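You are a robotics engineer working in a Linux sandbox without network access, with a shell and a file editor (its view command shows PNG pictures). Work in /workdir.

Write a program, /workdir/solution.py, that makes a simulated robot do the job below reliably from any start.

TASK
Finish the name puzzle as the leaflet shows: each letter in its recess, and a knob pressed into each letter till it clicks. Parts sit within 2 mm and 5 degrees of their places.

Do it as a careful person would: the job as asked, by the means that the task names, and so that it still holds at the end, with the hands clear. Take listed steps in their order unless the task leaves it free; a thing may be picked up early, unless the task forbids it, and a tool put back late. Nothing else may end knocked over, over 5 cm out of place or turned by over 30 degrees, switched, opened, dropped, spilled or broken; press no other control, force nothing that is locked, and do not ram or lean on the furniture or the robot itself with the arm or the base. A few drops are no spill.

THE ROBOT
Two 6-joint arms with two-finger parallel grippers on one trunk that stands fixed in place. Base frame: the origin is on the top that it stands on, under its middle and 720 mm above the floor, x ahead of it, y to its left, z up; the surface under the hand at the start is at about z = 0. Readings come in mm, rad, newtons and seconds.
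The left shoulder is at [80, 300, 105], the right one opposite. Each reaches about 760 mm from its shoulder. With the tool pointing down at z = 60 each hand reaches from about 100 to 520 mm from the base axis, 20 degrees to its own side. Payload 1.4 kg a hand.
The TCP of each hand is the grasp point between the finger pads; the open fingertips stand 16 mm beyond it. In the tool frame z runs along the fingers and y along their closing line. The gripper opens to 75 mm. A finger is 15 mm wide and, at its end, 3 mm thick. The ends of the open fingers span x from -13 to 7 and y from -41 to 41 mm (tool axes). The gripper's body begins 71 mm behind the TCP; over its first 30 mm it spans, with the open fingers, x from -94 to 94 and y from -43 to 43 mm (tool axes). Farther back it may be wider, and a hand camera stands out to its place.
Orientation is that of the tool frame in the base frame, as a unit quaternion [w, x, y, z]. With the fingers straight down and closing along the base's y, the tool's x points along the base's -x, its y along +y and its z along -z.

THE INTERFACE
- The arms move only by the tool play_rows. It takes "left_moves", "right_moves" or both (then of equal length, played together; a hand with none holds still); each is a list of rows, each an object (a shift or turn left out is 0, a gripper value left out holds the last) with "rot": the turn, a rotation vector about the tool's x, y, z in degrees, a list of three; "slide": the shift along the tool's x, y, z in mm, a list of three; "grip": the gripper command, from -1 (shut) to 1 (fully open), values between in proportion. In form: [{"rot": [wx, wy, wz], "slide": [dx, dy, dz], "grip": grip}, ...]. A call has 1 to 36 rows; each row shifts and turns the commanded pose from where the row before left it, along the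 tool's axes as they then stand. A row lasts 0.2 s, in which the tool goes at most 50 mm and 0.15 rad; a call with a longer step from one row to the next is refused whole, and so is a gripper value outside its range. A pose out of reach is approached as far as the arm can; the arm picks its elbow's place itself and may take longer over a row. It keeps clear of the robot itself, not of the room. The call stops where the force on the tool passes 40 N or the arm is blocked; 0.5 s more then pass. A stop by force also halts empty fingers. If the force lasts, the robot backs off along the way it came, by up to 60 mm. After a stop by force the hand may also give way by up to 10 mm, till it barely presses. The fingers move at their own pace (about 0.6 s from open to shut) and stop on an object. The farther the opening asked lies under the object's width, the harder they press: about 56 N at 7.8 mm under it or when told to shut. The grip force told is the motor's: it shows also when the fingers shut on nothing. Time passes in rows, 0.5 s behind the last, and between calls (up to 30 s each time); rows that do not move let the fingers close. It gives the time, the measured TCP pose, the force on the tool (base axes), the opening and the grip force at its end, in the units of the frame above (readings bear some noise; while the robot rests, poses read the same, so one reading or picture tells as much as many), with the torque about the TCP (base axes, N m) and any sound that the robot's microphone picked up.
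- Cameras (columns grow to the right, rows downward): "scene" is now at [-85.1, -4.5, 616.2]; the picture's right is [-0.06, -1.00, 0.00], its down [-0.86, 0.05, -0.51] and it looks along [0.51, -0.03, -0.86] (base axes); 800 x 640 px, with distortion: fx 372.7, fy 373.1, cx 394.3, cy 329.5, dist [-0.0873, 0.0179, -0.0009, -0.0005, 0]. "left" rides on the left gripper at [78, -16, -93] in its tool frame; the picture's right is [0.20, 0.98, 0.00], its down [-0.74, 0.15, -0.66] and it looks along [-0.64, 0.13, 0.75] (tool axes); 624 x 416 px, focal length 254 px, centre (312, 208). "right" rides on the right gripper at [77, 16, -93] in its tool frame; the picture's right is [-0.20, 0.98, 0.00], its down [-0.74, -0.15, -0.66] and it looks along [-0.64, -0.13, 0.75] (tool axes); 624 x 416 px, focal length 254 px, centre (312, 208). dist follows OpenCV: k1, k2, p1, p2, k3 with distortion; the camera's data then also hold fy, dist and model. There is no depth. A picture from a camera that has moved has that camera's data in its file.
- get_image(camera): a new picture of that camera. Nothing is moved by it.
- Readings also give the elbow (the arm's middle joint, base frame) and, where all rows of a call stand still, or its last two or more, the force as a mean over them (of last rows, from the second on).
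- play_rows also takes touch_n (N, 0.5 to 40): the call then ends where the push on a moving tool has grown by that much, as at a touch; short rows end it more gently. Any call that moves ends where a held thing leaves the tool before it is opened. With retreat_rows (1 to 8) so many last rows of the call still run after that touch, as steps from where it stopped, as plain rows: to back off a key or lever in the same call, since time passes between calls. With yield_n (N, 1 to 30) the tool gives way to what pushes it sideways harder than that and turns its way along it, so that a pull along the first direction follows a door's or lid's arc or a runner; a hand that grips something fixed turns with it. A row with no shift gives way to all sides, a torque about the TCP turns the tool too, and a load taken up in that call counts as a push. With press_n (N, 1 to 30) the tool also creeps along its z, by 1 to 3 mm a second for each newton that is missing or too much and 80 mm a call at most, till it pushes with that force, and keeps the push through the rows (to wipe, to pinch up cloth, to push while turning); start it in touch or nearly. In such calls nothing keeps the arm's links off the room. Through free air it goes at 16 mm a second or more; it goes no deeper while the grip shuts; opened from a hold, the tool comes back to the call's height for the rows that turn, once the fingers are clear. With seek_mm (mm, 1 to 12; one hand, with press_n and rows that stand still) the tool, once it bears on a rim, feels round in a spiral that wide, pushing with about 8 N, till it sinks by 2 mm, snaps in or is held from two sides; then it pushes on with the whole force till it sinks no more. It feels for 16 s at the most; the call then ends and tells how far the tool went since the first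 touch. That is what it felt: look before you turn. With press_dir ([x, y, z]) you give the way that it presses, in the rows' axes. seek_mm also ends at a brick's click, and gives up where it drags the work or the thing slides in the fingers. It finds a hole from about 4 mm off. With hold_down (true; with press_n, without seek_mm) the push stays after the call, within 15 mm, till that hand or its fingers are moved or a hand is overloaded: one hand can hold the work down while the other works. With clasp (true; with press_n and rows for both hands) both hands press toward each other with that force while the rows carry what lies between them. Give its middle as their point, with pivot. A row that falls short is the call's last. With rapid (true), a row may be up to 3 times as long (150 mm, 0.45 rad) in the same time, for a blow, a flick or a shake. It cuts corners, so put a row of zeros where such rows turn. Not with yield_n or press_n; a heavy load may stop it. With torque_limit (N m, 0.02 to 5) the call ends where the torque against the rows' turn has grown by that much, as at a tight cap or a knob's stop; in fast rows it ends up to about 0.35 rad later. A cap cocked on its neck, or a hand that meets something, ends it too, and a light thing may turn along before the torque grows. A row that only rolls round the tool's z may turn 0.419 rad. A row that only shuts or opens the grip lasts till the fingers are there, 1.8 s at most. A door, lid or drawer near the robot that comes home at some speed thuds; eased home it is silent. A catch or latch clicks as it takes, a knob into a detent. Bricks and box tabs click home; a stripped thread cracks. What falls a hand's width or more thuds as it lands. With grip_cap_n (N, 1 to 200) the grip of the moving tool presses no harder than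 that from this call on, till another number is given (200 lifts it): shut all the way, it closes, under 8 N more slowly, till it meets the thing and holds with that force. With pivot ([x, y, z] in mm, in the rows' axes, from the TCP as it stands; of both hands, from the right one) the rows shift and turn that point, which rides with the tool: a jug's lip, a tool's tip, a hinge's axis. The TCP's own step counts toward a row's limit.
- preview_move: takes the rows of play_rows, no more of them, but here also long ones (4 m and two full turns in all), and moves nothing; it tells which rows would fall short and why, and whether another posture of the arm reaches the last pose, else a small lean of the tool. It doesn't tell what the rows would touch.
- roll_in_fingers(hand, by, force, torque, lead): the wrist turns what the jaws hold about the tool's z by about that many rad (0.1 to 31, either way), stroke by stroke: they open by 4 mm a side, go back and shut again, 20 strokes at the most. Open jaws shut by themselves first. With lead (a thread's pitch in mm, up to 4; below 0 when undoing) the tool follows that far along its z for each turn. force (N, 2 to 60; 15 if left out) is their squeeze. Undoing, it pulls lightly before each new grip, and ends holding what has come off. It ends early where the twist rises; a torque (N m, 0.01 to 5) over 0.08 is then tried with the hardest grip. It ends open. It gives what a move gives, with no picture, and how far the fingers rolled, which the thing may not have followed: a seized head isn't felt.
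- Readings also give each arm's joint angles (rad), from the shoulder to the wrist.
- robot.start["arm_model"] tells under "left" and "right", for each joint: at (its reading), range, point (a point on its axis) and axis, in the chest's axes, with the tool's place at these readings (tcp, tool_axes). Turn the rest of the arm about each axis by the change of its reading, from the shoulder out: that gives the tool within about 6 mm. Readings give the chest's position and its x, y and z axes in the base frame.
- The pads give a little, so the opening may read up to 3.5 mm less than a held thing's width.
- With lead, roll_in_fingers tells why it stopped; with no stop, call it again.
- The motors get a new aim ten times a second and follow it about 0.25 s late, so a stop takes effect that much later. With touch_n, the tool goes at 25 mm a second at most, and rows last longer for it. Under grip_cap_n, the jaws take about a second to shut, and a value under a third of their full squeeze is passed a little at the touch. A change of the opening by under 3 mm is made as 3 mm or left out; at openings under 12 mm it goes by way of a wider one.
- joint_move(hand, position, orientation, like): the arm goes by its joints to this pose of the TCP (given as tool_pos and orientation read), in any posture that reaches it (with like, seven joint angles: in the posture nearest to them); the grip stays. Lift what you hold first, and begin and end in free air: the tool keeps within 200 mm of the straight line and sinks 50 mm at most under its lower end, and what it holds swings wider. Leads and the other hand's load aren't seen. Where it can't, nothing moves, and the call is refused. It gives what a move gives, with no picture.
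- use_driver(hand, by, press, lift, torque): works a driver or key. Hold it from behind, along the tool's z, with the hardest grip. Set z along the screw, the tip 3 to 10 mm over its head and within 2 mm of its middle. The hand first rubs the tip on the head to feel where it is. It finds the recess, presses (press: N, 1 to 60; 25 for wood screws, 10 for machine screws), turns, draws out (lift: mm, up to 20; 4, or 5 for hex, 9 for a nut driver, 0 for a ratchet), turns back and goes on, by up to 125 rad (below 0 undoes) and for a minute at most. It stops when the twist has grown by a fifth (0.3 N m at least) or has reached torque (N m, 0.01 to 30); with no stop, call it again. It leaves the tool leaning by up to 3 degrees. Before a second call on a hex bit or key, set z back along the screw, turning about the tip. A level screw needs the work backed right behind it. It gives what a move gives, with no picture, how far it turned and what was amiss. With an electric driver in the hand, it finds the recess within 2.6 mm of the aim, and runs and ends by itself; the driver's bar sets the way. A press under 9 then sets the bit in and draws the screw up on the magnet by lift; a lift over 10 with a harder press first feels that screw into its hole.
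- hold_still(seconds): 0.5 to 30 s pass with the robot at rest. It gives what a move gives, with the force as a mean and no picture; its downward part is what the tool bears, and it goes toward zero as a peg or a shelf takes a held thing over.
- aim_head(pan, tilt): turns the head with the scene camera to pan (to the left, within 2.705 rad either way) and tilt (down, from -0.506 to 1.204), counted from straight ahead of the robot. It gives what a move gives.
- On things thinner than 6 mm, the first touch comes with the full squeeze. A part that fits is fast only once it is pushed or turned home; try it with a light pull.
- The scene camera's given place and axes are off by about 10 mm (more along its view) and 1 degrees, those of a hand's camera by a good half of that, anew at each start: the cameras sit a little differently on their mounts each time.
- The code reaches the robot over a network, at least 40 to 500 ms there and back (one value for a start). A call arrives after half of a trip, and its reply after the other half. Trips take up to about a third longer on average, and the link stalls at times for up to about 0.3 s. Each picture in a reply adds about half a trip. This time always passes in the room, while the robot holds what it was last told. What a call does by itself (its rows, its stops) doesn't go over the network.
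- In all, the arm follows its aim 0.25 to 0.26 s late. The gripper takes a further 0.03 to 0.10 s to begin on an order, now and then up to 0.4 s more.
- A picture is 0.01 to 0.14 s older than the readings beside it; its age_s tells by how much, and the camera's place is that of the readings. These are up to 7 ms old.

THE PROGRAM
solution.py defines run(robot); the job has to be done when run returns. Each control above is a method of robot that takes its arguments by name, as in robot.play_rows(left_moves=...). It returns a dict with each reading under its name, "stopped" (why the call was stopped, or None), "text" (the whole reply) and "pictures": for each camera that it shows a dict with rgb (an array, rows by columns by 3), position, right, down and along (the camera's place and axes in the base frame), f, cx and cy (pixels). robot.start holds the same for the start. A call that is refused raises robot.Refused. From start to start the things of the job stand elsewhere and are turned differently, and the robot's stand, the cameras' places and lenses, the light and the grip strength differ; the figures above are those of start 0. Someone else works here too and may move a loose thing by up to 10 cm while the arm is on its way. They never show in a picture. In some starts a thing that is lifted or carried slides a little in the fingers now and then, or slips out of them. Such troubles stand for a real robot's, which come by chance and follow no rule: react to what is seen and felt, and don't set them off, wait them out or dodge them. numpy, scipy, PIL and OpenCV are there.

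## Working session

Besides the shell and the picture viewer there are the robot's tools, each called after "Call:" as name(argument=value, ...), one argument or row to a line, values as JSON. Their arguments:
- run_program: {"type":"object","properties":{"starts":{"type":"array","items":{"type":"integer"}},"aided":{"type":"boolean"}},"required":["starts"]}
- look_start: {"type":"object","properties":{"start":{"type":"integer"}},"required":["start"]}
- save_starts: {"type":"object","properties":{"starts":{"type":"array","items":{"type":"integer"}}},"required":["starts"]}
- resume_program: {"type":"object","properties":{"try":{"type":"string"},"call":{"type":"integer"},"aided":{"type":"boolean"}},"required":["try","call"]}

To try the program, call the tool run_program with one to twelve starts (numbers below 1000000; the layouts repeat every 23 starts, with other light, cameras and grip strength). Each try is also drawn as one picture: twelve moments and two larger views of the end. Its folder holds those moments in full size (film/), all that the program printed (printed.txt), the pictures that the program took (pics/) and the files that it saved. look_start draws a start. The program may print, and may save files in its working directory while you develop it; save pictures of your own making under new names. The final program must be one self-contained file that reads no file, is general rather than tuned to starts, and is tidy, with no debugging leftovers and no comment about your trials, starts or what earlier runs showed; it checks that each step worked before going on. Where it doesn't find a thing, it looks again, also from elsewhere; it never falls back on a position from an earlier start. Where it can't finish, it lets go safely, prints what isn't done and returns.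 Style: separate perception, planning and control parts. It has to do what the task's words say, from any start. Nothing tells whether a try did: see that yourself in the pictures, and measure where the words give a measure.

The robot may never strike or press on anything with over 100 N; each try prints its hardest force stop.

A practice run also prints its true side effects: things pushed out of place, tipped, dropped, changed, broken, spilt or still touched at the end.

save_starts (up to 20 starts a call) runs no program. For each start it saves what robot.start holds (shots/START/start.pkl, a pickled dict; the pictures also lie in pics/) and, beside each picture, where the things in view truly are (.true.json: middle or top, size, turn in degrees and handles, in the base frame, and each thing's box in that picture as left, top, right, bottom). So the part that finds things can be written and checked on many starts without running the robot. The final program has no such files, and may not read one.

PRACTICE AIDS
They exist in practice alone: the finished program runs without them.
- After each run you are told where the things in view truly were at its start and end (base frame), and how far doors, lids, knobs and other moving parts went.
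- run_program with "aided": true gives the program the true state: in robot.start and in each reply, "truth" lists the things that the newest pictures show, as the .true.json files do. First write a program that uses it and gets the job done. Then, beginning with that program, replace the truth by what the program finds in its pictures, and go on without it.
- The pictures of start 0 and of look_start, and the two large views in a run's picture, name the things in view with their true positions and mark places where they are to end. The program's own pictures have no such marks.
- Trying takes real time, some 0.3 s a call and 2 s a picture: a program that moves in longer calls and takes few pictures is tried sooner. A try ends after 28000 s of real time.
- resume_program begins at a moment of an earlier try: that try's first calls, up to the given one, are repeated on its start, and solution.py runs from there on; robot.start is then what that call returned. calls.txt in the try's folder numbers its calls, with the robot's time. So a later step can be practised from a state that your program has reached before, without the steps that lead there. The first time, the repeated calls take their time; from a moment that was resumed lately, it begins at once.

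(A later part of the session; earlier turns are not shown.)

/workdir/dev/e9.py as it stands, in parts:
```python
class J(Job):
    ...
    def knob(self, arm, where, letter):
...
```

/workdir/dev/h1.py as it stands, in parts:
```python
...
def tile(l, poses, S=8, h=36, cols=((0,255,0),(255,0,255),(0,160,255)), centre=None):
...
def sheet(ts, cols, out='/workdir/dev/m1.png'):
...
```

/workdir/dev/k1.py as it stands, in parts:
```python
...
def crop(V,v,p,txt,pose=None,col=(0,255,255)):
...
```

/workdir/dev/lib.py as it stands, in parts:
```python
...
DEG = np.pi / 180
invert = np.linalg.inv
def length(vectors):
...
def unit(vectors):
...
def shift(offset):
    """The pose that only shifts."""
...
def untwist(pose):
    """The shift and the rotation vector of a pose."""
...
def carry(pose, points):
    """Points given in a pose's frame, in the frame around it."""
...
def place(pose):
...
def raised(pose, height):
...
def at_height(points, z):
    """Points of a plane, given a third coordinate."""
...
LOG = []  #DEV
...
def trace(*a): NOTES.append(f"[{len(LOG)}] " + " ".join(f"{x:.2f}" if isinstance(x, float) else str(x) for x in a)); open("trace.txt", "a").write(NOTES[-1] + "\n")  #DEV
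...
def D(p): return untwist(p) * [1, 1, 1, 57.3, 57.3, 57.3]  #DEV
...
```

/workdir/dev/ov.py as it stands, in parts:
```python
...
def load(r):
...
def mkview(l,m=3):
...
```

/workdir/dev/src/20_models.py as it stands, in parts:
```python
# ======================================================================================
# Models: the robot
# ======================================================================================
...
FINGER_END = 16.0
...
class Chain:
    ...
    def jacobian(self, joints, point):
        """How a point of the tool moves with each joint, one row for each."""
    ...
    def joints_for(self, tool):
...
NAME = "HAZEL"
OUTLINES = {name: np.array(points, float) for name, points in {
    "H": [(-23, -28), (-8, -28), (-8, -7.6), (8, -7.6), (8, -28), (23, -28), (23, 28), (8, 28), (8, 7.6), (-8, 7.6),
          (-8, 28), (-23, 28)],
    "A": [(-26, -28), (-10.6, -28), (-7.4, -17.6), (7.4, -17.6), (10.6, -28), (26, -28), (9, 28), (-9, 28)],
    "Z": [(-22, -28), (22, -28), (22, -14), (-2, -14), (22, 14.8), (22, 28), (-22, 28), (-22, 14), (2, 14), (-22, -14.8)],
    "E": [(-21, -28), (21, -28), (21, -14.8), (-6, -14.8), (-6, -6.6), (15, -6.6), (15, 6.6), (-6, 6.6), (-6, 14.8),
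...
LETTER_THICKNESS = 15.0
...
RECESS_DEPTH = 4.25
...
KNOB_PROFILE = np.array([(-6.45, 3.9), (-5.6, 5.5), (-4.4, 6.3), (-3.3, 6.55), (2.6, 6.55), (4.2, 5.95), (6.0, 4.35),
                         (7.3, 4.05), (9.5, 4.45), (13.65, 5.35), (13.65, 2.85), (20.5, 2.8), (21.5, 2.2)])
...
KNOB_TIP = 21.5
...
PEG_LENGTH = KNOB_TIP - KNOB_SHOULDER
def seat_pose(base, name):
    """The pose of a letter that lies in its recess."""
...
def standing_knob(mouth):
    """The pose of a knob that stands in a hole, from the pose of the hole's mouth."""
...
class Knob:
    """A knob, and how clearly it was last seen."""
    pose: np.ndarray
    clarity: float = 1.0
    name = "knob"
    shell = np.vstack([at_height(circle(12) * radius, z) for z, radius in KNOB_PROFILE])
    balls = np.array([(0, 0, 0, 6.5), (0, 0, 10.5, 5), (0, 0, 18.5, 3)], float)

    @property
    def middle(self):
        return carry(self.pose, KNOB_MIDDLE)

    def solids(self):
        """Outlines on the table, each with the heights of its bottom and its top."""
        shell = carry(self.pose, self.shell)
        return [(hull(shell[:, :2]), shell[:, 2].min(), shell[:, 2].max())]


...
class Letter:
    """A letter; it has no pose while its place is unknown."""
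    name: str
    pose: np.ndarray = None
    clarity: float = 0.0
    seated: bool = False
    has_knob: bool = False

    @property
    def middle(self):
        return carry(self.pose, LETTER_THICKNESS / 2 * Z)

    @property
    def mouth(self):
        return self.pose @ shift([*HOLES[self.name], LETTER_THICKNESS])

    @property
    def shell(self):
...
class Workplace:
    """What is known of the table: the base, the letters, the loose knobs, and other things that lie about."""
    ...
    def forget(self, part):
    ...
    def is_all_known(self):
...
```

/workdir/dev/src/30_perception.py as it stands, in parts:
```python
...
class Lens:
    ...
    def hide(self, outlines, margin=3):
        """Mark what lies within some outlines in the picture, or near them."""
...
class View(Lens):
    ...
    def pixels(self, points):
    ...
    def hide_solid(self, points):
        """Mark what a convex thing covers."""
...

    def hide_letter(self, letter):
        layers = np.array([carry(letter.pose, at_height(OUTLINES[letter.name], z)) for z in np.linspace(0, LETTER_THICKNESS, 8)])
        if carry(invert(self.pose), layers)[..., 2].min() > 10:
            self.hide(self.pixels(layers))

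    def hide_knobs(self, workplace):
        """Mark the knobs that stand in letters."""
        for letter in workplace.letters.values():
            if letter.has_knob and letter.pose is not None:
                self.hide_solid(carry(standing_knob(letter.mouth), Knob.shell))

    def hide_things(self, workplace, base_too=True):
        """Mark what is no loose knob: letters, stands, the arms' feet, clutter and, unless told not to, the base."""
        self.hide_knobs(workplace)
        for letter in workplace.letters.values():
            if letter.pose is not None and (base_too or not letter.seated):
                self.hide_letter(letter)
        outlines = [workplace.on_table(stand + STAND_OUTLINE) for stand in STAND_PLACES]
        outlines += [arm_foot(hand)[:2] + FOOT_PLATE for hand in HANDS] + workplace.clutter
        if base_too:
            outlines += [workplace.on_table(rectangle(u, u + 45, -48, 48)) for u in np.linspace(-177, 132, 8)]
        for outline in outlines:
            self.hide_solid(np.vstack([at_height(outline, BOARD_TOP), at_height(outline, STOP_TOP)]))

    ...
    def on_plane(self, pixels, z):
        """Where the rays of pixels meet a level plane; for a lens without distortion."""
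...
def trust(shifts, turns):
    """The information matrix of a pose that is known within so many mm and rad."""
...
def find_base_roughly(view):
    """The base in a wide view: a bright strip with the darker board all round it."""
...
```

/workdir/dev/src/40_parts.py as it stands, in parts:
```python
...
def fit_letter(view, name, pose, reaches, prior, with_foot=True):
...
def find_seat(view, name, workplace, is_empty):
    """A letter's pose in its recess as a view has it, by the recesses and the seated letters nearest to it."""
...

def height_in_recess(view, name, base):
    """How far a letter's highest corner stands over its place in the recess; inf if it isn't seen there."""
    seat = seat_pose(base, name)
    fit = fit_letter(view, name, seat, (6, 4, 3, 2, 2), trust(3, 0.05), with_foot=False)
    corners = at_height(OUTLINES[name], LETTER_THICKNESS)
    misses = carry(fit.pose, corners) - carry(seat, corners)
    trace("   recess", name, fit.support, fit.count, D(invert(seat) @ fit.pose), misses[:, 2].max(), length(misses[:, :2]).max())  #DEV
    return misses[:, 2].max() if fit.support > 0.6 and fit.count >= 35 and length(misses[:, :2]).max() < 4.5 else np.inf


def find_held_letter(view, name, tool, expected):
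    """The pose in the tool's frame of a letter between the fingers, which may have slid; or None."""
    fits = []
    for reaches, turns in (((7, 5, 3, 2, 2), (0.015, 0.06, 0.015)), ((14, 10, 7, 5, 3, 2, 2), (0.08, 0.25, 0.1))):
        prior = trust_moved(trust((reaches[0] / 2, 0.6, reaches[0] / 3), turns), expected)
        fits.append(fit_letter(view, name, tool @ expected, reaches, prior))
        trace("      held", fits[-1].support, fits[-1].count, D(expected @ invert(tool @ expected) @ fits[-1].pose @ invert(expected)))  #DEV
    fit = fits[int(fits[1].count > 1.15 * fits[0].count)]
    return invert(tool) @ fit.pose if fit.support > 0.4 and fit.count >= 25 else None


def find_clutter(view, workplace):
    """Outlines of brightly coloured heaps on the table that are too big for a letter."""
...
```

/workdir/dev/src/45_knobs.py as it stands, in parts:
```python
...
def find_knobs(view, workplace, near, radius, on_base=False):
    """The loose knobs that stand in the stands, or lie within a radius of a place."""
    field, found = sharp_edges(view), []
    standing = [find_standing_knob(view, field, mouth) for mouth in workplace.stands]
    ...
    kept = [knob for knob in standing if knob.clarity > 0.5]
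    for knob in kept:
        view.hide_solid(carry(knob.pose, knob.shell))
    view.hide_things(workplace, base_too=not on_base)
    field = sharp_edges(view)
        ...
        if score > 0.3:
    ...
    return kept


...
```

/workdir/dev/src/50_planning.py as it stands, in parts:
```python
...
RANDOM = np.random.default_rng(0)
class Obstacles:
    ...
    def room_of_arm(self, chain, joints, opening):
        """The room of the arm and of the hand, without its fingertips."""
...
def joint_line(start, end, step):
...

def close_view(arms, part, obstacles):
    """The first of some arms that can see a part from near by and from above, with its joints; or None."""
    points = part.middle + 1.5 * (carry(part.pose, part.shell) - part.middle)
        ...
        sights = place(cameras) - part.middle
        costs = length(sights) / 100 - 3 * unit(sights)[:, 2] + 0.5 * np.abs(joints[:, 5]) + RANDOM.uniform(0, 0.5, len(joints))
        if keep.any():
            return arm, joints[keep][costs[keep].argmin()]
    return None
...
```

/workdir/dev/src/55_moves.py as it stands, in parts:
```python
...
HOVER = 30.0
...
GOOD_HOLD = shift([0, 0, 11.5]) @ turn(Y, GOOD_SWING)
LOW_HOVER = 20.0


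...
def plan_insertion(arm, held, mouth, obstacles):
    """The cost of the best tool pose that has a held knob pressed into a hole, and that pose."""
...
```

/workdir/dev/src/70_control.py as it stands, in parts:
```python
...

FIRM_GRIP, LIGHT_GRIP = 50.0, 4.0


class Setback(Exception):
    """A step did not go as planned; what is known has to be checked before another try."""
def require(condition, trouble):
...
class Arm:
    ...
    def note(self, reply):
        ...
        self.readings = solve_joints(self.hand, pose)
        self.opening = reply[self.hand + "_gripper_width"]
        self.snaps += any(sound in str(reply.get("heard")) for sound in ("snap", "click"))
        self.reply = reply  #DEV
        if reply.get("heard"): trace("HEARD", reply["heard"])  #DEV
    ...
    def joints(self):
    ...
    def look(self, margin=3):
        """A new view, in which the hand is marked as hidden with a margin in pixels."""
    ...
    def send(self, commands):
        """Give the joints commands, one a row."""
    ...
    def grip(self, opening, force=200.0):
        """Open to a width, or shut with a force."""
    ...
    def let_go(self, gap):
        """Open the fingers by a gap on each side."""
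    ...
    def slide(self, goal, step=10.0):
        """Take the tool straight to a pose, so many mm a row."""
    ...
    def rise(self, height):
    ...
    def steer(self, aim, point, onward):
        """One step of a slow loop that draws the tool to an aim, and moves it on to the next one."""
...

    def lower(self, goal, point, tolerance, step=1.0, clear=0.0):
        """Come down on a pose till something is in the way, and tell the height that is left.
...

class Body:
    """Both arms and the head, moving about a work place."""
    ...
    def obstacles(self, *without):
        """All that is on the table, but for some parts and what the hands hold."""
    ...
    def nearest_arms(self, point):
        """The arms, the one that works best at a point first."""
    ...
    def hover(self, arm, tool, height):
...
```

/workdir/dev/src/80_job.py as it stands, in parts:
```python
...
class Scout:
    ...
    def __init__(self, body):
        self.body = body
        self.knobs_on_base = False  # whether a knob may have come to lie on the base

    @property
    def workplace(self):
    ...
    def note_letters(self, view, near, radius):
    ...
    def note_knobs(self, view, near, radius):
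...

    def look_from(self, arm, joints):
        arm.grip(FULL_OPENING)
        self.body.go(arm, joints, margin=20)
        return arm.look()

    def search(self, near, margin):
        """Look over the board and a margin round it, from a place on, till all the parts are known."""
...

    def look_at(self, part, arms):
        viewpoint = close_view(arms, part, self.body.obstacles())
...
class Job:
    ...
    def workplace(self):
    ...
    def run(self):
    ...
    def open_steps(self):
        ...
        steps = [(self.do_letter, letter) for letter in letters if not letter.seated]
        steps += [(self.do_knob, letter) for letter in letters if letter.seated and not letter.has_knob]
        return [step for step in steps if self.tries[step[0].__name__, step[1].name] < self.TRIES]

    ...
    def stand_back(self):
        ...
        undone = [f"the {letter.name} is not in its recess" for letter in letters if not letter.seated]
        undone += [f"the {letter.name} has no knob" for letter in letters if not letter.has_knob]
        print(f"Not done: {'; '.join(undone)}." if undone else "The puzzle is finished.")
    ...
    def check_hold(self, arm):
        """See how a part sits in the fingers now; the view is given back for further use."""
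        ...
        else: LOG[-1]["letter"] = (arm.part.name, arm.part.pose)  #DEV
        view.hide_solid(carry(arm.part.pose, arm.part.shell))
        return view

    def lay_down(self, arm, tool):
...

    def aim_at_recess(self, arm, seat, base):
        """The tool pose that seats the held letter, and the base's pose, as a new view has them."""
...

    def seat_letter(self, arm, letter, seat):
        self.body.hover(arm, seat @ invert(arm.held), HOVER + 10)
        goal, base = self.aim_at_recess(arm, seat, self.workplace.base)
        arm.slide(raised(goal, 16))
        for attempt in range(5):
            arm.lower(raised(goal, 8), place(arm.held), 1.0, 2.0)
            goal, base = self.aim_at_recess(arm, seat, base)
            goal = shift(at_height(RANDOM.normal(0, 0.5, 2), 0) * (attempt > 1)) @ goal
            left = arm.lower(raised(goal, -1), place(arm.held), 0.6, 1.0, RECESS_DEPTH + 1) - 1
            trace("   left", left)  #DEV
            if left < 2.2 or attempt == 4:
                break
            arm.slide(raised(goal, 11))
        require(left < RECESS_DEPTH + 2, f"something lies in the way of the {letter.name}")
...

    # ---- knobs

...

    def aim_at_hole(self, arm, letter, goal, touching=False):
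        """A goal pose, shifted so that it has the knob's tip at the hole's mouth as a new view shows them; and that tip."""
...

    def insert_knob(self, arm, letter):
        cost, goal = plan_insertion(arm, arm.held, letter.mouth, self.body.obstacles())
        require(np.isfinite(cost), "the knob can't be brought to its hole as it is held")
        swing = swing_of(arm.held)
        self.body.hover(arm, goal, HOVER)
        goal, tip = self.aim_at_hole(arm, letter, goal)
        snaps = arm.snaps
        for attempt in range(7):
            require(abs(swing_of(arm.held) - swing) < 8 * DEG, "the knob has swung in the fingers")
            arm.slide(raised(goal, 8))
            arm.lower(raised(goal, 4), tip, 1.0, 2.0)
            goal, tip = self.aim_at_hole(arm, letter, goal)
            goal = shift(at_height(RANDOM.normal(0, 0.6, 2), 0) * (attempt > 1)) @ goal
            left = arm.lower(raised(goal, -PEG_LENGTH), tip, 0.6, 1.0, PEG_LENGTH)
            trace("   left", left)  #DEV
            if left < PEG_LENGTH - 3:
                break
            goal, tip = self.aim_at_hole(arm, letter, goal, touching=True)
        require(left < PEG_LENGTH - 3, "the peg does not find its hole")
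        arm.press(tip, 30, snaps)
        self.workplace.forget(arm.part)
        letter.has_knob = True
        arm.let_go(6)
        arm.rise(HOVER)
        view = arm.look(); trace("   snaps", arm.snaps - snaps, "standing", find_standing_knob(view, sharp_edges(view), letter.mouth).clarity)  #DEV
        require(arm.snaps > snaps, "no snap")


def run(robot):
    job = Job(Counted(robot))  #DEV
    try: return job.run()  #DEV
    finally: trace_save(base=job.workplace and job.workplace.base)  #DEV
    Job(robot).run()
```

```bash
cd /workdir; grep -v "      lower\|      held" runs/022_start0/trace.txt | cut -c1-900
```

```text
[1]    letter L [207.48 -31.61   8.12] -134.71 [ 0.44 -0.39] 0.98 99
[2]    hover [-0.38  1.53 -0.56  0.1   0.11 -0.4 ] 1.00 113
[2]    grip 55.20 56
[4]       seat 0.89 159 [ 1.14  1.   -0.22  0.01  0.03 -0.1 ]
[4] hover [ 0.77  0.5  36.23 -0.35  1.2  -0.28] tool [ 307.36 -170.4    72.06]
[5]       seat 0.89 181 [ 0.27 -0.34 -0.46  0.01  0.02 -0.14]
[5] above [ 0.98  1.63  4.62 -0.18  2.34 -0.28] tool [ 306.94 -169.92   41.59]
[5] LEFT (2.5, 0, 0) -0.07
[6]       seat 0.89 187 [ 0.5   1.1  -0.31 -0.    0.03 -0.15]
[6] contact [-3.13  0.08 -4.13 -3.81  3.63  2.34] tool [ 307.93 -168.28   36.34]
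[6] SEEK 17.20 {'stopped': None, 'time_s': 806.2, 'right_tool_pos': [301.4, -172.4, 36.0], 'right_orientation': [0.049, 0.733, -0.679, 0.021], 'right_contact_force': [-3.5, 0.8, 9.7], 'right_mean force': [-2.59, 1.45, 9.64], 'right_wrist_torque': [0.14, -0.18, -0.15], 'right_gripper_width': 55.2, 'right_grasp_force': 48.5, 'right_joint angles': [0.658, 0.227, 0.0, 1.957, 1.049, 1.628, -0.988], 'right_elbow': [123.0, -251.0, 362.1], "right joints allow a turn about the tool's z of": [3.316, -1.047], 'the right tool went since the first touch': [0.0, -0.5, -0.3]}
[7]       seat 0.88 185 [ 0.92  1.51 -0.53  0.   -0.   -0.12]
[7] sought [-3.63  0.07 -5.   -3.98  3.39  2.99] tool [ 308.37 -169.08   35.77]
[7] rose [ 4.91  1.42 22.48] [ 1.65 -0.22  0.54]
[8]       seat 0.88 195 [ 0.46 -0.15 -0.45 -0.01 -0.04 -0.05]
[8] above [-1.02 -1.64  5.08 -3.23 -1.07  1.71] tool [ 304.82 -168.28   42.94]
[8] LEFT (0, -2.5, 0) 2.65
[9]       seat 0.90 177 [ 1.2   0.49 -0.86  0.   -0.18  0.03]
[9] contact [ 1.47  0.46  4.04  0.91 -0.77 -0.62] tool [ 306.52 -171.52   40.92]
[9] SEEK 17.10 {'stopped': None, 'time_s': 856.7, 'right_tool_pos': [300.7, -177.0, 39.3], 'right_orientation': [0.012, 0.725, -0.689, 0.019], 'right_contact_force': [-0.5, 9.2, 9.0], 'right_mean force': [-1.59, 7.55, 9.02], 'right_wrist_torque': [0.12, 0.21, -0.18], 'right_gripper_width': 55.2, 'right_grasp_force': 47.9, 'right_joint angles': [0.635, 0.147, 0.0, 2.023, 0.988, 1.613, -0.986], 'right_elbow': [106.9, -264.9, 366.0], "right joints allow a turn about the tool's z of": [3.316, -1.047], 'the right tool went since the first touch': [0.3, -0.2, -1.1]}
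[10]       seat 0.88 174 [ 3.28  1.91 -1.01  0.02 -0.18 -0.05]
[10] sought [ 1.94  0.36  5.27  0.9  -2.73 -0.23] tool [ 307.95 -173.62   39.88]
```

```bash
cd /workdir; grep -E "^\[(83|94|104|115)\] .*(press|HEARD|left)" runs/021_start0/trace.txt | cut -c1-110; grep -E "^\[(81|94)\] .*lower" runs/021_start0/trace.txt | cut -c1-70 | awk '{$1="";$2="";print}' | cut -d']' -f1 | paste - - -; cd dev; python - <<'E'
from ov import *
import h1
G=load('021'); L=G['views']
sheet([h1.tile(L[i],L[i].get('knobs',[]),5,36) for i in (79,80,81,82,92,93,102,103,113,114,106,107)],4)
E
```

```text
[83]    left 0.77
[83]       press [0.13 0.18 0.17] [0.3, -0.5, 8.0]
[83]       press [ 0.18 -0.08  0.29] [1.2, -1.5, 10.8]
[83]       press [-0.05 -0.22  0.78] [-1.2, -0.5, 14.1]
[83] HEARD snap
[83]       press [1.43 0.67 1.99] [-0.2, 0.6, 15.8]
[94]    left 1.65
[94]       press [ 0.32 -0.1   0.47] [1.1, -0.3, 8.7]
[94]       press [0.43 0.16 0.99] [-0.5, -2.1, 10.2]
[94]       press [0.37 0.06 0.93] [1.3, -0.3, 12.6]
[94] HEARD snap
[94]       press [0.38 0.42 2.24] [0.6, -0.8, 17.2]
[104]    left 2.54
[104]       press [-0.72  0.64  0.09] [0.2, 1.7, 8.3]
[104]       press [-0.25  0.45  0.6 ] [-0.8, -0.3, 11.4]
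[104]       press [-0.12  0.61  1.09] [-0.5, -1.0, 15.6]
[104]       press [-0.14  0.73  1.39] [-1.8, -0.6, 17.2]
[104] HEARD snap
[104]       press [0.45 0.92 2.42] [-0.8, -0.9, 19.7]
[115]    left 1.31
[115]       press [-0.05 -0.33  0.23] [-0.9, -0.4, 7.7]
[115]       press [-0.01  0.04  0.54] [0.6, -0.6, 10.8]
[115]       press [-0.15  0.08  0.64] [1.3, 2.2, 14.1]
[115]       press [0.12 0.1  0.96] [-1.6, -1.6, 14.9]
[115]       press [ 0.38 -0.06  1.16] [-0.9, -0.2, 16.0]
[115] HEARD snap
[115]       press [0.24 0.42 2.28] [-1.8, 1.1, 20.6]
  0.00 [ 0.06 -2.77 -11.07	  0 [ 1.03 -3.28 -9.89	  0 [-0.8 -1.47 -9.16
  0.51 [-0.35 1.4 -9.66	  0.33 [-0.21 1.42 -9.49	  0.33 [-0.05 1.43 -9.49
  0.26 [-0.18 1.28 -9.42	  0 [-0.09 1.1 -9.08	  0 [-0.12 0.43 -8.67
  0.90 [ 0.12 0.57 -8.57	  1.92 [-0.23 0.1 -8.59	  2.75 [ 0.31 1.02 -8.42
  2.97 [ 0.28 0.87 -8.41	  3.47 [-0.26 0.23 -8.44	  4.38 [ 0.08 0.68 -8.35
  5.38 [-0.56 -0.14 -8.49	  6.24 [ 0.09 0.54 -8.35	  7.39 [-0.61 -0.15 -8.5 
  8.06 [ 0.44 0.55 -8.22	  8.89 [-0.05 0.18 -8.22	  9.99 [-0.48 -0.2 -8.32
  0.00 [ 0.37 2.34 -9.23	  0 [ 0.82 2.53 -7.98	  0 [ 0.65 0.96 -7.59
  0.69 [ 0.4 0.29 -8.21	  1.51 [ 0.31 -0.11 -8.04	  0.08 [ 0.24 0.52 -5.61
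  0 [ 0.27 0.46 -4.49	  0.97 [ 0.4 0.49 -4.46	  1.83 [ 0.37 0.34 -4.37
  2.81 [ 0.5 0.35 -4.35	  3.63 [ 0.49 0.46 -4.19	  2.29 [ 0.23 0.09 -1.97
  3.11 [ 0.24 0.25 -1.8 	  4.04 [ 0.26 0.03 -1.84	  4.86 [ 0.22 0.19 -1.73
  5.63 [ 0.24 0.1 -1.63	  6.60 [ 0.4 -0.08 -1.8 	  7.43 [ 0.38 -0.12 -1.72
  8.16 [ 0.27 -0.02 -1.59	  8.87 [ 0.26 -0.04 -1.51	  9.77 [ 0.22 -0.1 -1.65
```

View /workdir/dev/m1.png

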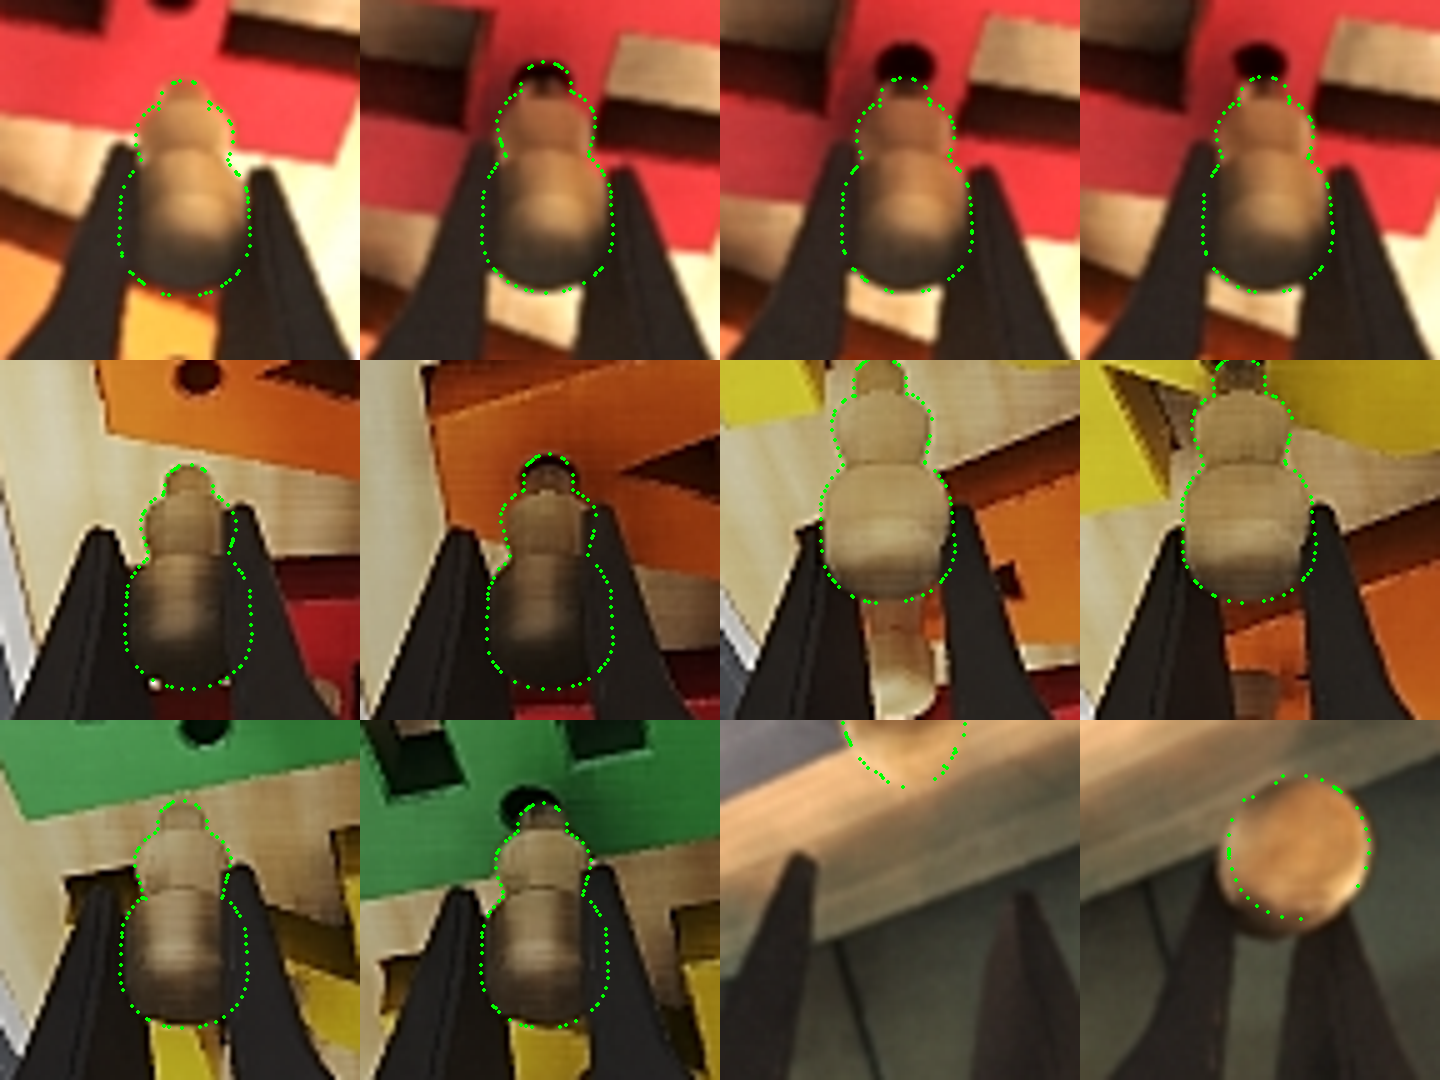

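```bash
cd /workdir/dev; python - <<'E'
def sub(p, pairs):
    s=open(p).read()
    for a,b in pairs:
        if isinstance(a,tuple):
            i=s.index(a[0]); j=s.index(a[1],i) if a[1] else len(s); s=s[:i]+b+s[j:]
        else:
            assert s.count(a)==1,(p,a,s.count(a)); s=s.replace(a,b)
    open(p,'w').write(s)
open('ed.py','w').write('''def sub(p, pairs):
    p='/workdir/dev/src/'+p; s=open(p).read()
    for a,b in pairs:
        if isinstance(a,tuple):
            i=s.index(a[0]); j=s.index(a[1],i) if a[1] else len(s); s=s[:i]+b+s[j:]
        else:
            assert s.count(a)==1,(p,a,s.count(a)); s=s.replace(a,b)
    open(p,'w').write(s)
''')
from ed import sub
sub('20_models.py',[
('''    name = "knob"
''','''    name = "knob"
    foot = KNOB_TIP * Z
'''),
('''    has_knob: bool = False
''','''    has_knob: bool = False
    clicked: bool = False
    foot = np.zeros(3)
''')])
sub('40_parts.py',[
(("def height_in_recess","def find_held_letter"),'''def seat_misfit(view, name, workplace):
    """How far a letter's corners seem to be from their places in the recess, in units of what a view can tell."""
    seat = find_seat(view, name, workplace, False)
    fit = fit_letter(view, name, seat, (6, 4, 3, 2, 2), trust(3, 0.05), with_foot=False)
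    corners = at_height(OUTLINES[name], LETTER_THICKNESS)
    misses, sights = carry(fit.pose, corners) - carry(seat, corners), unit(view.eye - carry(seat, corners))
    misfit = np.hypot(length(np.cross(misses, sights)) / 0.7, (misses * sights).sum(1) / 1.8).max()
    trace("   recess", name, fit.support, fit.count, D(invert(seat) @ fit.pose), misses[:, 2].max(), "misfit", misfit)  #DEV
    return misfit if fit.support > 0.6 and fit.count >= 35 else np.inf


''')])
sub('50_planning.py',[
('''def close_view(arms, part, obstacles):
    """The first of some arms that can see a part from near by and from above, with its joints; or None."""''',
'''def close_view(arms, part, obstacles, used):
    """The first of some arms that can see a part from near by, and not from a place already used, with its joints; or None."""'''),
('''        costs = length(sights) / 100 - 3 * unit(sights)[:, 2] + 0.5 * np.abs(joints[:, 5]) + RANDOM.uniform(0, 0.5, len(joints))
''','''        costs = length(sights) / 100 - 3 * unit(sights)[:, 2] + 0.5 * np.abs(joints[:, 5])
        costs += sum(3 * np.exp(-length(place(cameras) - eye) / 50) for eye in used)
''')])
sub('55_moves.py',[
('''LOW_HOVER = 20.0
''','''AT_FINGERTIPS = shift([1.2, 0, FINGER_END - KNOB_PROFILE[0, 0]])
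LOW_HOVER = 20.0
''')])
sub('70_control.py',[
(("    def lower(self","class Body"),'''    def lower(self, goal, point, tolerance, step, clear=0.0):
        """Come down on a pose till something is in the way, and tell the height that is left.

        Near the height at which the way is no longer clear, the tool goes slowly, and only while in line.
        The push that tells of a touch is taken off again.
        """
        lead, unloaded = -5.0, self.command  # at first the joints may have to turn back through their friction
        for _ in range(int(-self.miss(goal, point)[2] / step) + 26):
            miss = self.miss(goal, point)
            height, off = -miss[2], length(miss[:2]) / (tolerance + max(-miss[2] - clear - 4, 0) / 5)
            trace("      lower", lead, miss, untwist(invert(self.tool) @ goal)[3:] / DEG)  #DEV
            if height < 0.8 and (off < 1 or clear > 0):
                break
            if lead > 9:
                self.send(joint_line(self.command, unloaded, 0.02)[1:])
                break
            drop = np.clip(max(abs(height - clear), lead) / 2, 0.8, step) * np.clip(2 - off, 0, 1) * (height > 0.8)
            self.steer(raised(goal, height), point, raised(goal, height - drop))
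            sunk = height + self.miss(goal, point)[2]
            lead, unloaded = (0.0, self.command) if sunk > max(0.6 * drop, 0.5) else (lead + drop - sunk, unloaded)
        return -self.miss(goal, point)[2]

    def press(self, point, travel):
        """Press down at a point of the tool ever harder, till a snap is heard or the point has gone some way.

        Each joint is led by what its share of the force bends it.  The force is taken off again.
        """
        command, start, snaps = self.command, self.tool, self.snaps
        for _ in range(20):
            gone = length(self.miss(start, point))
            if self.snaps > snaps or gone > travel or self.force > HARDEST_PUSH:
                break
            force = np.clip((HARDEST_PUSH - self.force) / 4, 1.5, 4.0)
            lead = -force * self.chain.jacobian(self.joints, point)[:, 2] / self.STIFFNESS
            self.send(joint_line(self.command, self.command + lead, 0.01)[1:])
            trace("      press", self.miss(start, point), self.force)  #DEV
        self.send(joint_line(self.command, command, 0.02)[1:])
        return gone


'''),
("FIRM_GRIP, LIGHT_GRIP = 50.0, 4.0\n","FIRM_GRIP, LIGHT_GRIP = 50.0, 4.0\nHARDEST_PUSH = 34.0\n"),
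('''        self.opening = reply[self.hand + "_gripper_width"]
''','''        self.opening = reply[self.hand + "_gripper_width"]
        self.force = np.linalg.norm(reply[self.hand + "_contact_force"])
''')])
sub('80_job.py',[
('''        self.knobs_on_base = False  # whether a knob may have come to lie on the base
''','''        self.knobs_on_base = False  # whether a knob may have come to lie on the base
        self.eyes = []  # where the cameras have looked from
'''),
('''        return arm.look()

    def search''','''        return self.look(arm)

    def search'''),
('''    def look_from(self''','''    def look(self, arm):
        view = arm.look()
        view.hide_knobs(self.workplace)
        self.eyes.append(view.eye)
        return view

    def look_from(self'''),
(("    def look_at(self","# ======================================================================================\n# The job: handling"),'''    def look_at(self, part):
        viewpoint = close_view(self.body.nearest_arms(part.middle), part, self.body.obstacles(), self.eyes[-2:])
        if viewpoint is None:
            self.workplace.forget(part)
            raise Setback(f"no camera gets near the {part.name}")
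        return self.look_from(*viewpoint)

    def inspect_letter(self, letter):
        """Find out from near by where a letter is now, and whether that is its recess."""
        if letter.pose is None:
            self.search(place(self.workplace.base), 140)
            require(letter.pose is not None, f"the {letter.name} is not to be found")
        before = replace(letter)
        at_recess = length(before.middle - place(seat_pose(self.workplace.base, letter.name))) < 15
        for attempt in range(2):
            view = self.look_at(before if letter.pose is None else letter)
            if at_recess and self.confirm_seat(view, letter):
                return
            self.workplace.forget(letter)
            self.note_letters(view, before.middle, 150)
            self.note_knobs(view, before.middle, 90)
            if letter.pose is not None and (attempt or not at_recess and length(letter.middle - before.middle) < 40):
                return
        self.search(before.middle, 60)
        raise Setback(f"the {letter.name} is no longer where it was")

    def confirm_seat(self, view, letter):
        letter.seated = seat_misfit(view, letter.name, self.workplace) < 2.5
        if letter.seated:
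            letter.pose = seat_pose(self.workplace.base, letter.name)
        return letter.seated

    def inspect_knob(self, knob):
        """The knob as it is now seen from near by."""
        for _ in range(2):
            view = self.look_at(knob)
            self.workplace.forget(knob)
            self.note_knobs(view, knob.middle, 150)
            found = [other for other in self.workplace.knobs if length(other.middle - knob.middle) < 30]
            if found:
                return min(found, key=lambda other: length(other.middle - knob.middle))
            if self.workplace.is_all_known():
                break
        self.search(knob.middle, 60)
        raise Setback("a knob is no longer where it was")

    def review(self):
        """Look over the seated letters once more; those that aren't seen in place count as loose again."""
        doubtful = [letter for letter in self.workplace.letters.values() if letter.seated]
        while doubtful:
            view = self.look_at(doubtful[0])
            self.confirm_seat(view, doubtful[0])
            doubtful = [letter for letter in doubtful[1:] if seat_misfit(view, letter.name, self.workplace) > 2]


'''),
('''        steps += [(self.do_knob, letter) for letter in letters if letter.seated and not letter.has_knob]
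''','''        steps += [(self.press_knob if letter.has_knob else self.do_knob, letter)
                  for letter in letters if letter.seated and not letter.clicked]
'''),
('''f"the {letter.name} has no knob" for letter in letters if not letter.has_knob]''','''f"no knob has clicked into the {letter.name}" for letter in letters if not letter.clicked]'''),
('''        view.hide_solid(carry(arm.part.pose, arm.part.shell))
        return view
''','''        view.hide_part(arm.part)
        view.hide_knobs(self.workplace)
        return view

    def aim(self, arm, goal, find_mouth, rim):
        """The tool pose that has the held part's foot in the mouth of a hole, as a new view shows both.

        A view tells badly how far off the foot is.  The tool's pose at a touch on the hole's rim tells that.
        """
        view = self.check_hold(arm)
        mouth, foot = find_mouth(view), carry(arm.held, arm.part.foot)
        if isinstance(arm.part, Letter):
            goal = mouth @ invert(arm.held)
            require(self.body.obstacles().room_of_arm(arm.chain, arm.chain.joints_for(goal), arm.opening) > 3,
                    f"the {arm.part.name} has slid too far in the fingers")
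        else:
            require((goal @ arm.held)[2, 2] < -np.cos(9 * DEG), "the knob has swung in the fingers")
        seen = carry(arm.tool, foot)
        if rim is not None:
            seen = view.on_plane(view.pixels(seen), mouth[2, 3] + seen[2] - carry(rim, foot)[2])
        trace("   aim", seen - place(mouth), "depth", seen[2] - carry(arm.tool, foot)[2])  #DEV
        return shift(place(mouth) - carry(goal @ invert(arm.tool), seen)) @ goal

    def work_in(self, arm, goal, find_mouth, depth, lookout, offset=None):
        """Lower the held part from over a hole to some depth in it, with a last look from a small height.

        With an offset, the part first feels for the rim there.  Where it stays on the rim, it is lifted and aimed anew.
        """
        goal, rim, left = self.aim(arm, goal, find_mouth, None), None, 0.0
        for attempt in range(8):
            foot = carry(arm.held, arm.part.foot)
            arm.slide(raised(goal, left + lookout + 4))
            if rim is None and offset is not None:
                left = arm.lower(raised(goal @ shift(offset), -depth), foot, 1.2, 2.5, depth) - depth
            else:
                arm.lower(raised(goal, left + lookout), foot, 1.0, 2.0)
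                goal = self.aim(arm, goal, find_mouth, rim)
                scatter = at_height(RANDOM.normal(0, 0.5, 2), 0) * (attempt > 2)
                left = arm.lower(shift(scatter - depth * Z) @ goal, foot, 0.5, 2.0, depth) - depth
                if left < -2.7:
                    trace("   in", left, attempt)  #DEV
                    return
            trace("   left", left)  #DEV
            require(left < 6, f"something lies in the way of the {arm.part.name}")
            if rim is None or left > 0:
                rim = arm.tool
            else:
                left = 0.0
        raise Setback(f"the {arm.part.name} does not go in")
'''),
(("    def aim_at_recess","    # ---- knobs"),'''    def seat_letter(self, arm, letter, seat):
        flip = invert(seat_pose(self.workplace.base, letter.name)) @ seat

        def find_mouth(view):
            return raised(find_seat(view, letter.name, self.workplace, True) @ flip, RECESS_DEPTH)
        self.body.hover(arm, seat @ invert(arm.held), HOVER + 10)
        self.work_in(arm, None, find_mouth, RECESS_DEPTH, 3.0, offset=[1.5, 2.5, 0])
        letter.pose = seat
        arm.let_go(3)
        arm.rise(HOVER)
        require(self.scout.confirm_seat(self.scout.look(arm), letter), f"the {letter.name} is not seen lying in its recess")

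'''),
(("    def aim_at_hole","def run(robot)"),'''    def insert_knob(self, arm, letter):
        def find_mouth(view):
            fit = fit_letter(view, letter.name, letter.pose, (6, 4, 3, 2, 2), trust((2, 2, 0.7), (0.005, 0.005, 0.03)), with_foot=False)
            trace("   letter", D(invert(letter.pose) @ fit.pose), fit.support, fit.count); LOG[-1]["letter"] = (letter.name, fit.pose)  #DEV
            letter.seated = fit.support > 0.5 and fit.count >= 20
            require(letter.seated, f"the {letter.name} is not seen under the knob")
            return replace(letter, pose=fit.pose).mouth
        cost, goal = plan_insertion(arm, arm.held, letter.mouth, self.body.obstacles())
        require(np.isfinite(cost), "the knob can't be brought to its hole as it is held")
        self.body.hover(arm, goal, HOVER)
        snaps = arm.snaps
        self.work_in(arm, goal, find_mouth, PEG_LENGTH - 3, 12.0)
        if arm.snaps == snaps:
            gone = arm.press(carry(arm.held, Knob.foot), 9)
            require(gone < 9 or arm.snaps > snaps, "the knob gives way in the fingers")
        self.workplace.forget(arm.part)
        letter.has_knob, letter.clicked = True, arm.snaps > snaps
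        arm.let_go(6)
        arm.rise(HOVER)

    def press_knob(self, letter):
        """Press home, with the shut fingers, a knob that was left in its hole without a click."""
        plans = [(*plan_insertion(arm, AT_FINGERTIPS, letter.mouth, self.body.obstacles(letter)), arm) for arm in self.body.arms]
        cost, goal, arm = min(plans, key=lambda plan: plan[0] + RANDOM.uniform(0, 2 * self.setbacks))
        require(np.isfinite(cost), "the knob can't be reached")
        arm.grip(0, FIRM_GRIP)
        self.body.hover(arm, goal, LOW_HOVER)
        snaps = arm.snaps
        letter.has_knob = arm.lower(raised(goal, -6), FINGER_END * Z, 1.0, 2.5, 8) > 2
        self.scout.knobs_on_base |= not letter.has_knob
        require(letter.has_knob, "no knob stands in the hole")
        arm.press(FINGER_END * Z, 7)
        letter.clicked = arm.snaps > snaps
        arm.rise(HOVER)
        require(letter.clicked, "the knob does not click")


''')])
sub('30_perception.py',[
(("    def hide_letter","    def hide_knobs"),'''    def hide_part(self, part):
        if isinstance(part, Knob):
            self.hide_solid(carry(part.pose, part.shell))
        elif carry(invert(self.pose) @ part.pose, part.shell)[:, 2].min() > 10:
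            layers = [at_height(OUTLINES[part.name], z) for z in np.linspace(0, LETTER_THICKNESS, 8)]
            self.hide(self.pixels(carry(part.pose, layers)))

'''),
("self.hide_solid(carry(standing_knob(letter.mouth), Knob.shell))","self.hide_part(Knob(standing_knob(letter.mouth)))"),
('''        self.hide_knobs(workplace)
        for letter in workplace.letters.values():
            if letter.pose is not None and (base_too or not letter.seated):
                self.hide_letter(letter)
''','''        self.hide_knobs(workplace)
        for letter in workplace.letters.values():
            if letter.pose is not None and not letter.seated:
                self.hide_solid(carry(letter.pose, letter.shell))
            elif letter.pose is not None and base_too:
                self.hide_part(letter)
''')])
sub('45_knobs.py',[("        view.hide_solid(carry(knob.pose, knob.shell))\n","        view.hide_part(knob)\n")])
E
./build.sh; cat > c11.py <<'E'
from ov import *
lib.trace=lambda *a:print(*[f'{x:.2f}' if isinstance(x,float) else x for x in a]) if 'recess' in a[0] else None
G=load('021')
for i,name,k in [(17,'H',0),(23,'A',1),(29,'H',2),(29,'A',2),(34,'Z',2),(40,'E',3),(65,'E',4),(66,'E',4),(71,'E',4),(71,'Z',4),(72,'E',4),(73,'A',4),(73,'Z',4),(65,'L',4),(66,'L',4),(71,'L',4),(72,'L',4),(73,'L',4)]+[(116,n,4) for n in 'HAZE']:
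    l=G['views'][i]; v=mkview(l); W=Workplace(G['base'])
    for n in NAME[:k]: W.letters[n].seated=True; W.letters[n].pose=seat_pose(W.base,n); W.letters[n].has_knob=i>100
    v.hide_knobs(W); print(i,end=' '); seat_misfit(v,name,W)
E
python c11.py
cat > c14.py <<'E'
from ov import *
import glob
ts=[]
for f in sorted(glob.glob('/workdir/runs/01[0126]*/log.pkl')):
    G=pickle.load(open(f,'rb')); l=[l for l in G['views'] if not l['hand']][-1]; v=mkview(l)
    W=Workplace(find_base_roughly(v)); im=Image.fromarray(l['picture']['rgb']); d=ImageDraw.Draw(im)
    for o in find_clutter(v,W): d.polygon([tuple(p) for p in v.pixels(at_height(o,30))],outline=(0,0,255),width=3)
    d.text((5,205),f[14:26],fill=(0,0,255)); ts.append(im.crop((0,200,800,640)).resize((480,264)))
sheet(ts,3)
E
python c14.py
```

```text
2485 solution.py
17    recess H 0.96 97 [ 0.2  -0.56  0.7   0.52  1.01  0.33] 1.36 misfit 1.25
23    recess A 0.95 84 [ 0.35 -0.33  0.31 -0.11 -0.03  0.05] 0.37 misfit 0.78
29    recess H 0.95 94 [ 0.04 -0.01  0.11 -0.7   0.68  0.05] 0.73 misfit 0.87
29    recess A 1.00 76 [-0.05 -0.87  0.76 -0.73 -0.87 -0.03] 1.51 misfit 1.11
34    recess Z 0.98 118 [ 0.76  0.02  0.73 -0.08  0.07  0.35] 0.79 misfit 1.08
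40    recess E 0.82 99 [ 0.71 -0.9   1.75 -0.76 -1.46  0.5 ] 2.65 misfit 1.77
65    recess E 0.94 93 [ 1.5  -1.11  1.66  0.42 -0.5   0.28] 2.05 misfit 2.16
66    recess E 0.96 98 [ 0.79 -0.79  1.26 -0.03 -0.    0.49] 1.28 misfit 1.45
71    recess E 0.87 116 [-1.79  0.96 -1.77  0.05  0.15 -0.02] -1.69 misfit 2.60
71    recess Z 0.95 118 [ 1.7  -0.95  1.7   0.09 -0.14  0.31] 1.80 misfit 1.86
72    recess E 0.96 98 [ 0.74 -0.63  1.97 -0.33 -0.67  0.53] 2.38 misfit 1.60
73    recess A 0.94 82 [-0.28 -0.35 -0.48  0.08 -0.07 -0.15] -0.43 misfit 0.66
73    recess Z 0.79 89 [ 2.42  0.2   3.03 -0.45 -1.28  0.6 ] 3.75 misfit 2.65
65    recess L 0.88 76 [ 2.58  1.06  3.97  0.34 -2.99 -2.49] 4.90 misfit 5.05
66    recess L 0.96 50 [ 2.95  1.83  3.4   0.7   0.1  -1.76] 3.78 misfit 7.35
71    recess L 0.93 84 [ 0.11 -2.85  1.69 -5.58  0.65 -1.22] 4.55 misfit 3.59
72    recess L 0.90 47 [ 0.61 -2.75  2.43 -4.39  0.25 -1.51] 4.59 misfit 3.87
73    recess L 0.96 50 [-0.77 -2.4   2.13 -0.28  0.41 -1.4 ] 2.40 misfit 4.93
116    recess H 0.97 87 [ 0.93 -0.5   0.73 -0.44 -0.77 -0.12] 1.25 misfit 1.82
116    recess A 0.95 61 [-0.43  0.22 -0.42 -0.03 -0.14 -0.26] -0.33 misfit 1.18
116    recess Z 1.00 78 [-2.45 -0.01  1.78 -1.    0.6  -0.5 ] 2.50 misfit 2.05
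116    recess E 0.98 53 [ 1.91 -0.29 -1.   -1.34 -0.56 -1.48] -0.15 misfit 2.06
```

```bash
cd /workdir; ls; ls dev dev/src runs; wc -l dev/src/*
```

```text
__pycache__
dev
pics
runs
shots
solution.py
start0
dev:
a1.py
a2.out
a2.py
b1.py
b2.py
basefits.pkl
basefits2.pkl
build.sh
c1.py
c10.py
c11.py
c12.py
c13.py
c14.py
c2.py
c3.py
c4.py
c5.py
c6.py
c7.py
c8.py
c9.py
colours.pkl
d1.py
dump.py
e1.py
e10.py
e11.py
e2.py
e3.py
e4.py
e5.py
e6.py
e7.py
e8.py
e9.py
ed.py
f1.py
g1.py
g2.py
g3.py
h1.py
h2.py
h3.py
k0.py
k1.py
k2.py
k3.py
k4.py
k5.py
k6.py
k7.py
k8.py
kin.py
lay.py
letterposes.pkl
lib.py
lst.py
m1.png
m2.png
m3.png
mont.py
ov.py
p1.py
p2.py
p3.py
q1.py
r1.py
r2.py
r3.py
s1.py
s2.py
s3.py
s4.py
shelves.pkl
src
src_bak1
src_bak2
t1.py
ts0.pkl
ts1.pkl
vis0.py
xlib.py

dev/src:
10_geometry.py
20_models.py
30_perception.py
40_parts.py
45_knobs.py
50_planning.py
55_moves.py
70_control.py
80_job.py
95_dev.py

runs:
002_start1
004_start0
005_start11
006_start11
007_start24
008_start24
009_start24
010_start0
010_start12
011_start11
011_start14
011_start15
011_start19
011_start21
011_start3
011_start6
011_start9
012_start10
013_start10
014_start10
015_start10
016_start0
017_start0
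018_start0
019_start0
020_start0
021_start0
022_start0
   137 dev/src/10_geometry.py
   300 dev/src/20_models.py
   375 dev/src/30_perception.py
   135 dev/src/40_parts.py
   190 dev/src/45_knobs.py
   214 dev/src/50_planning.py
   287 dev/src/55_moves.py
   278 dev/src/70_control.py
   545 dev/src/80_job.py
    24 dev/src/95_dev.py
  2485 total
```

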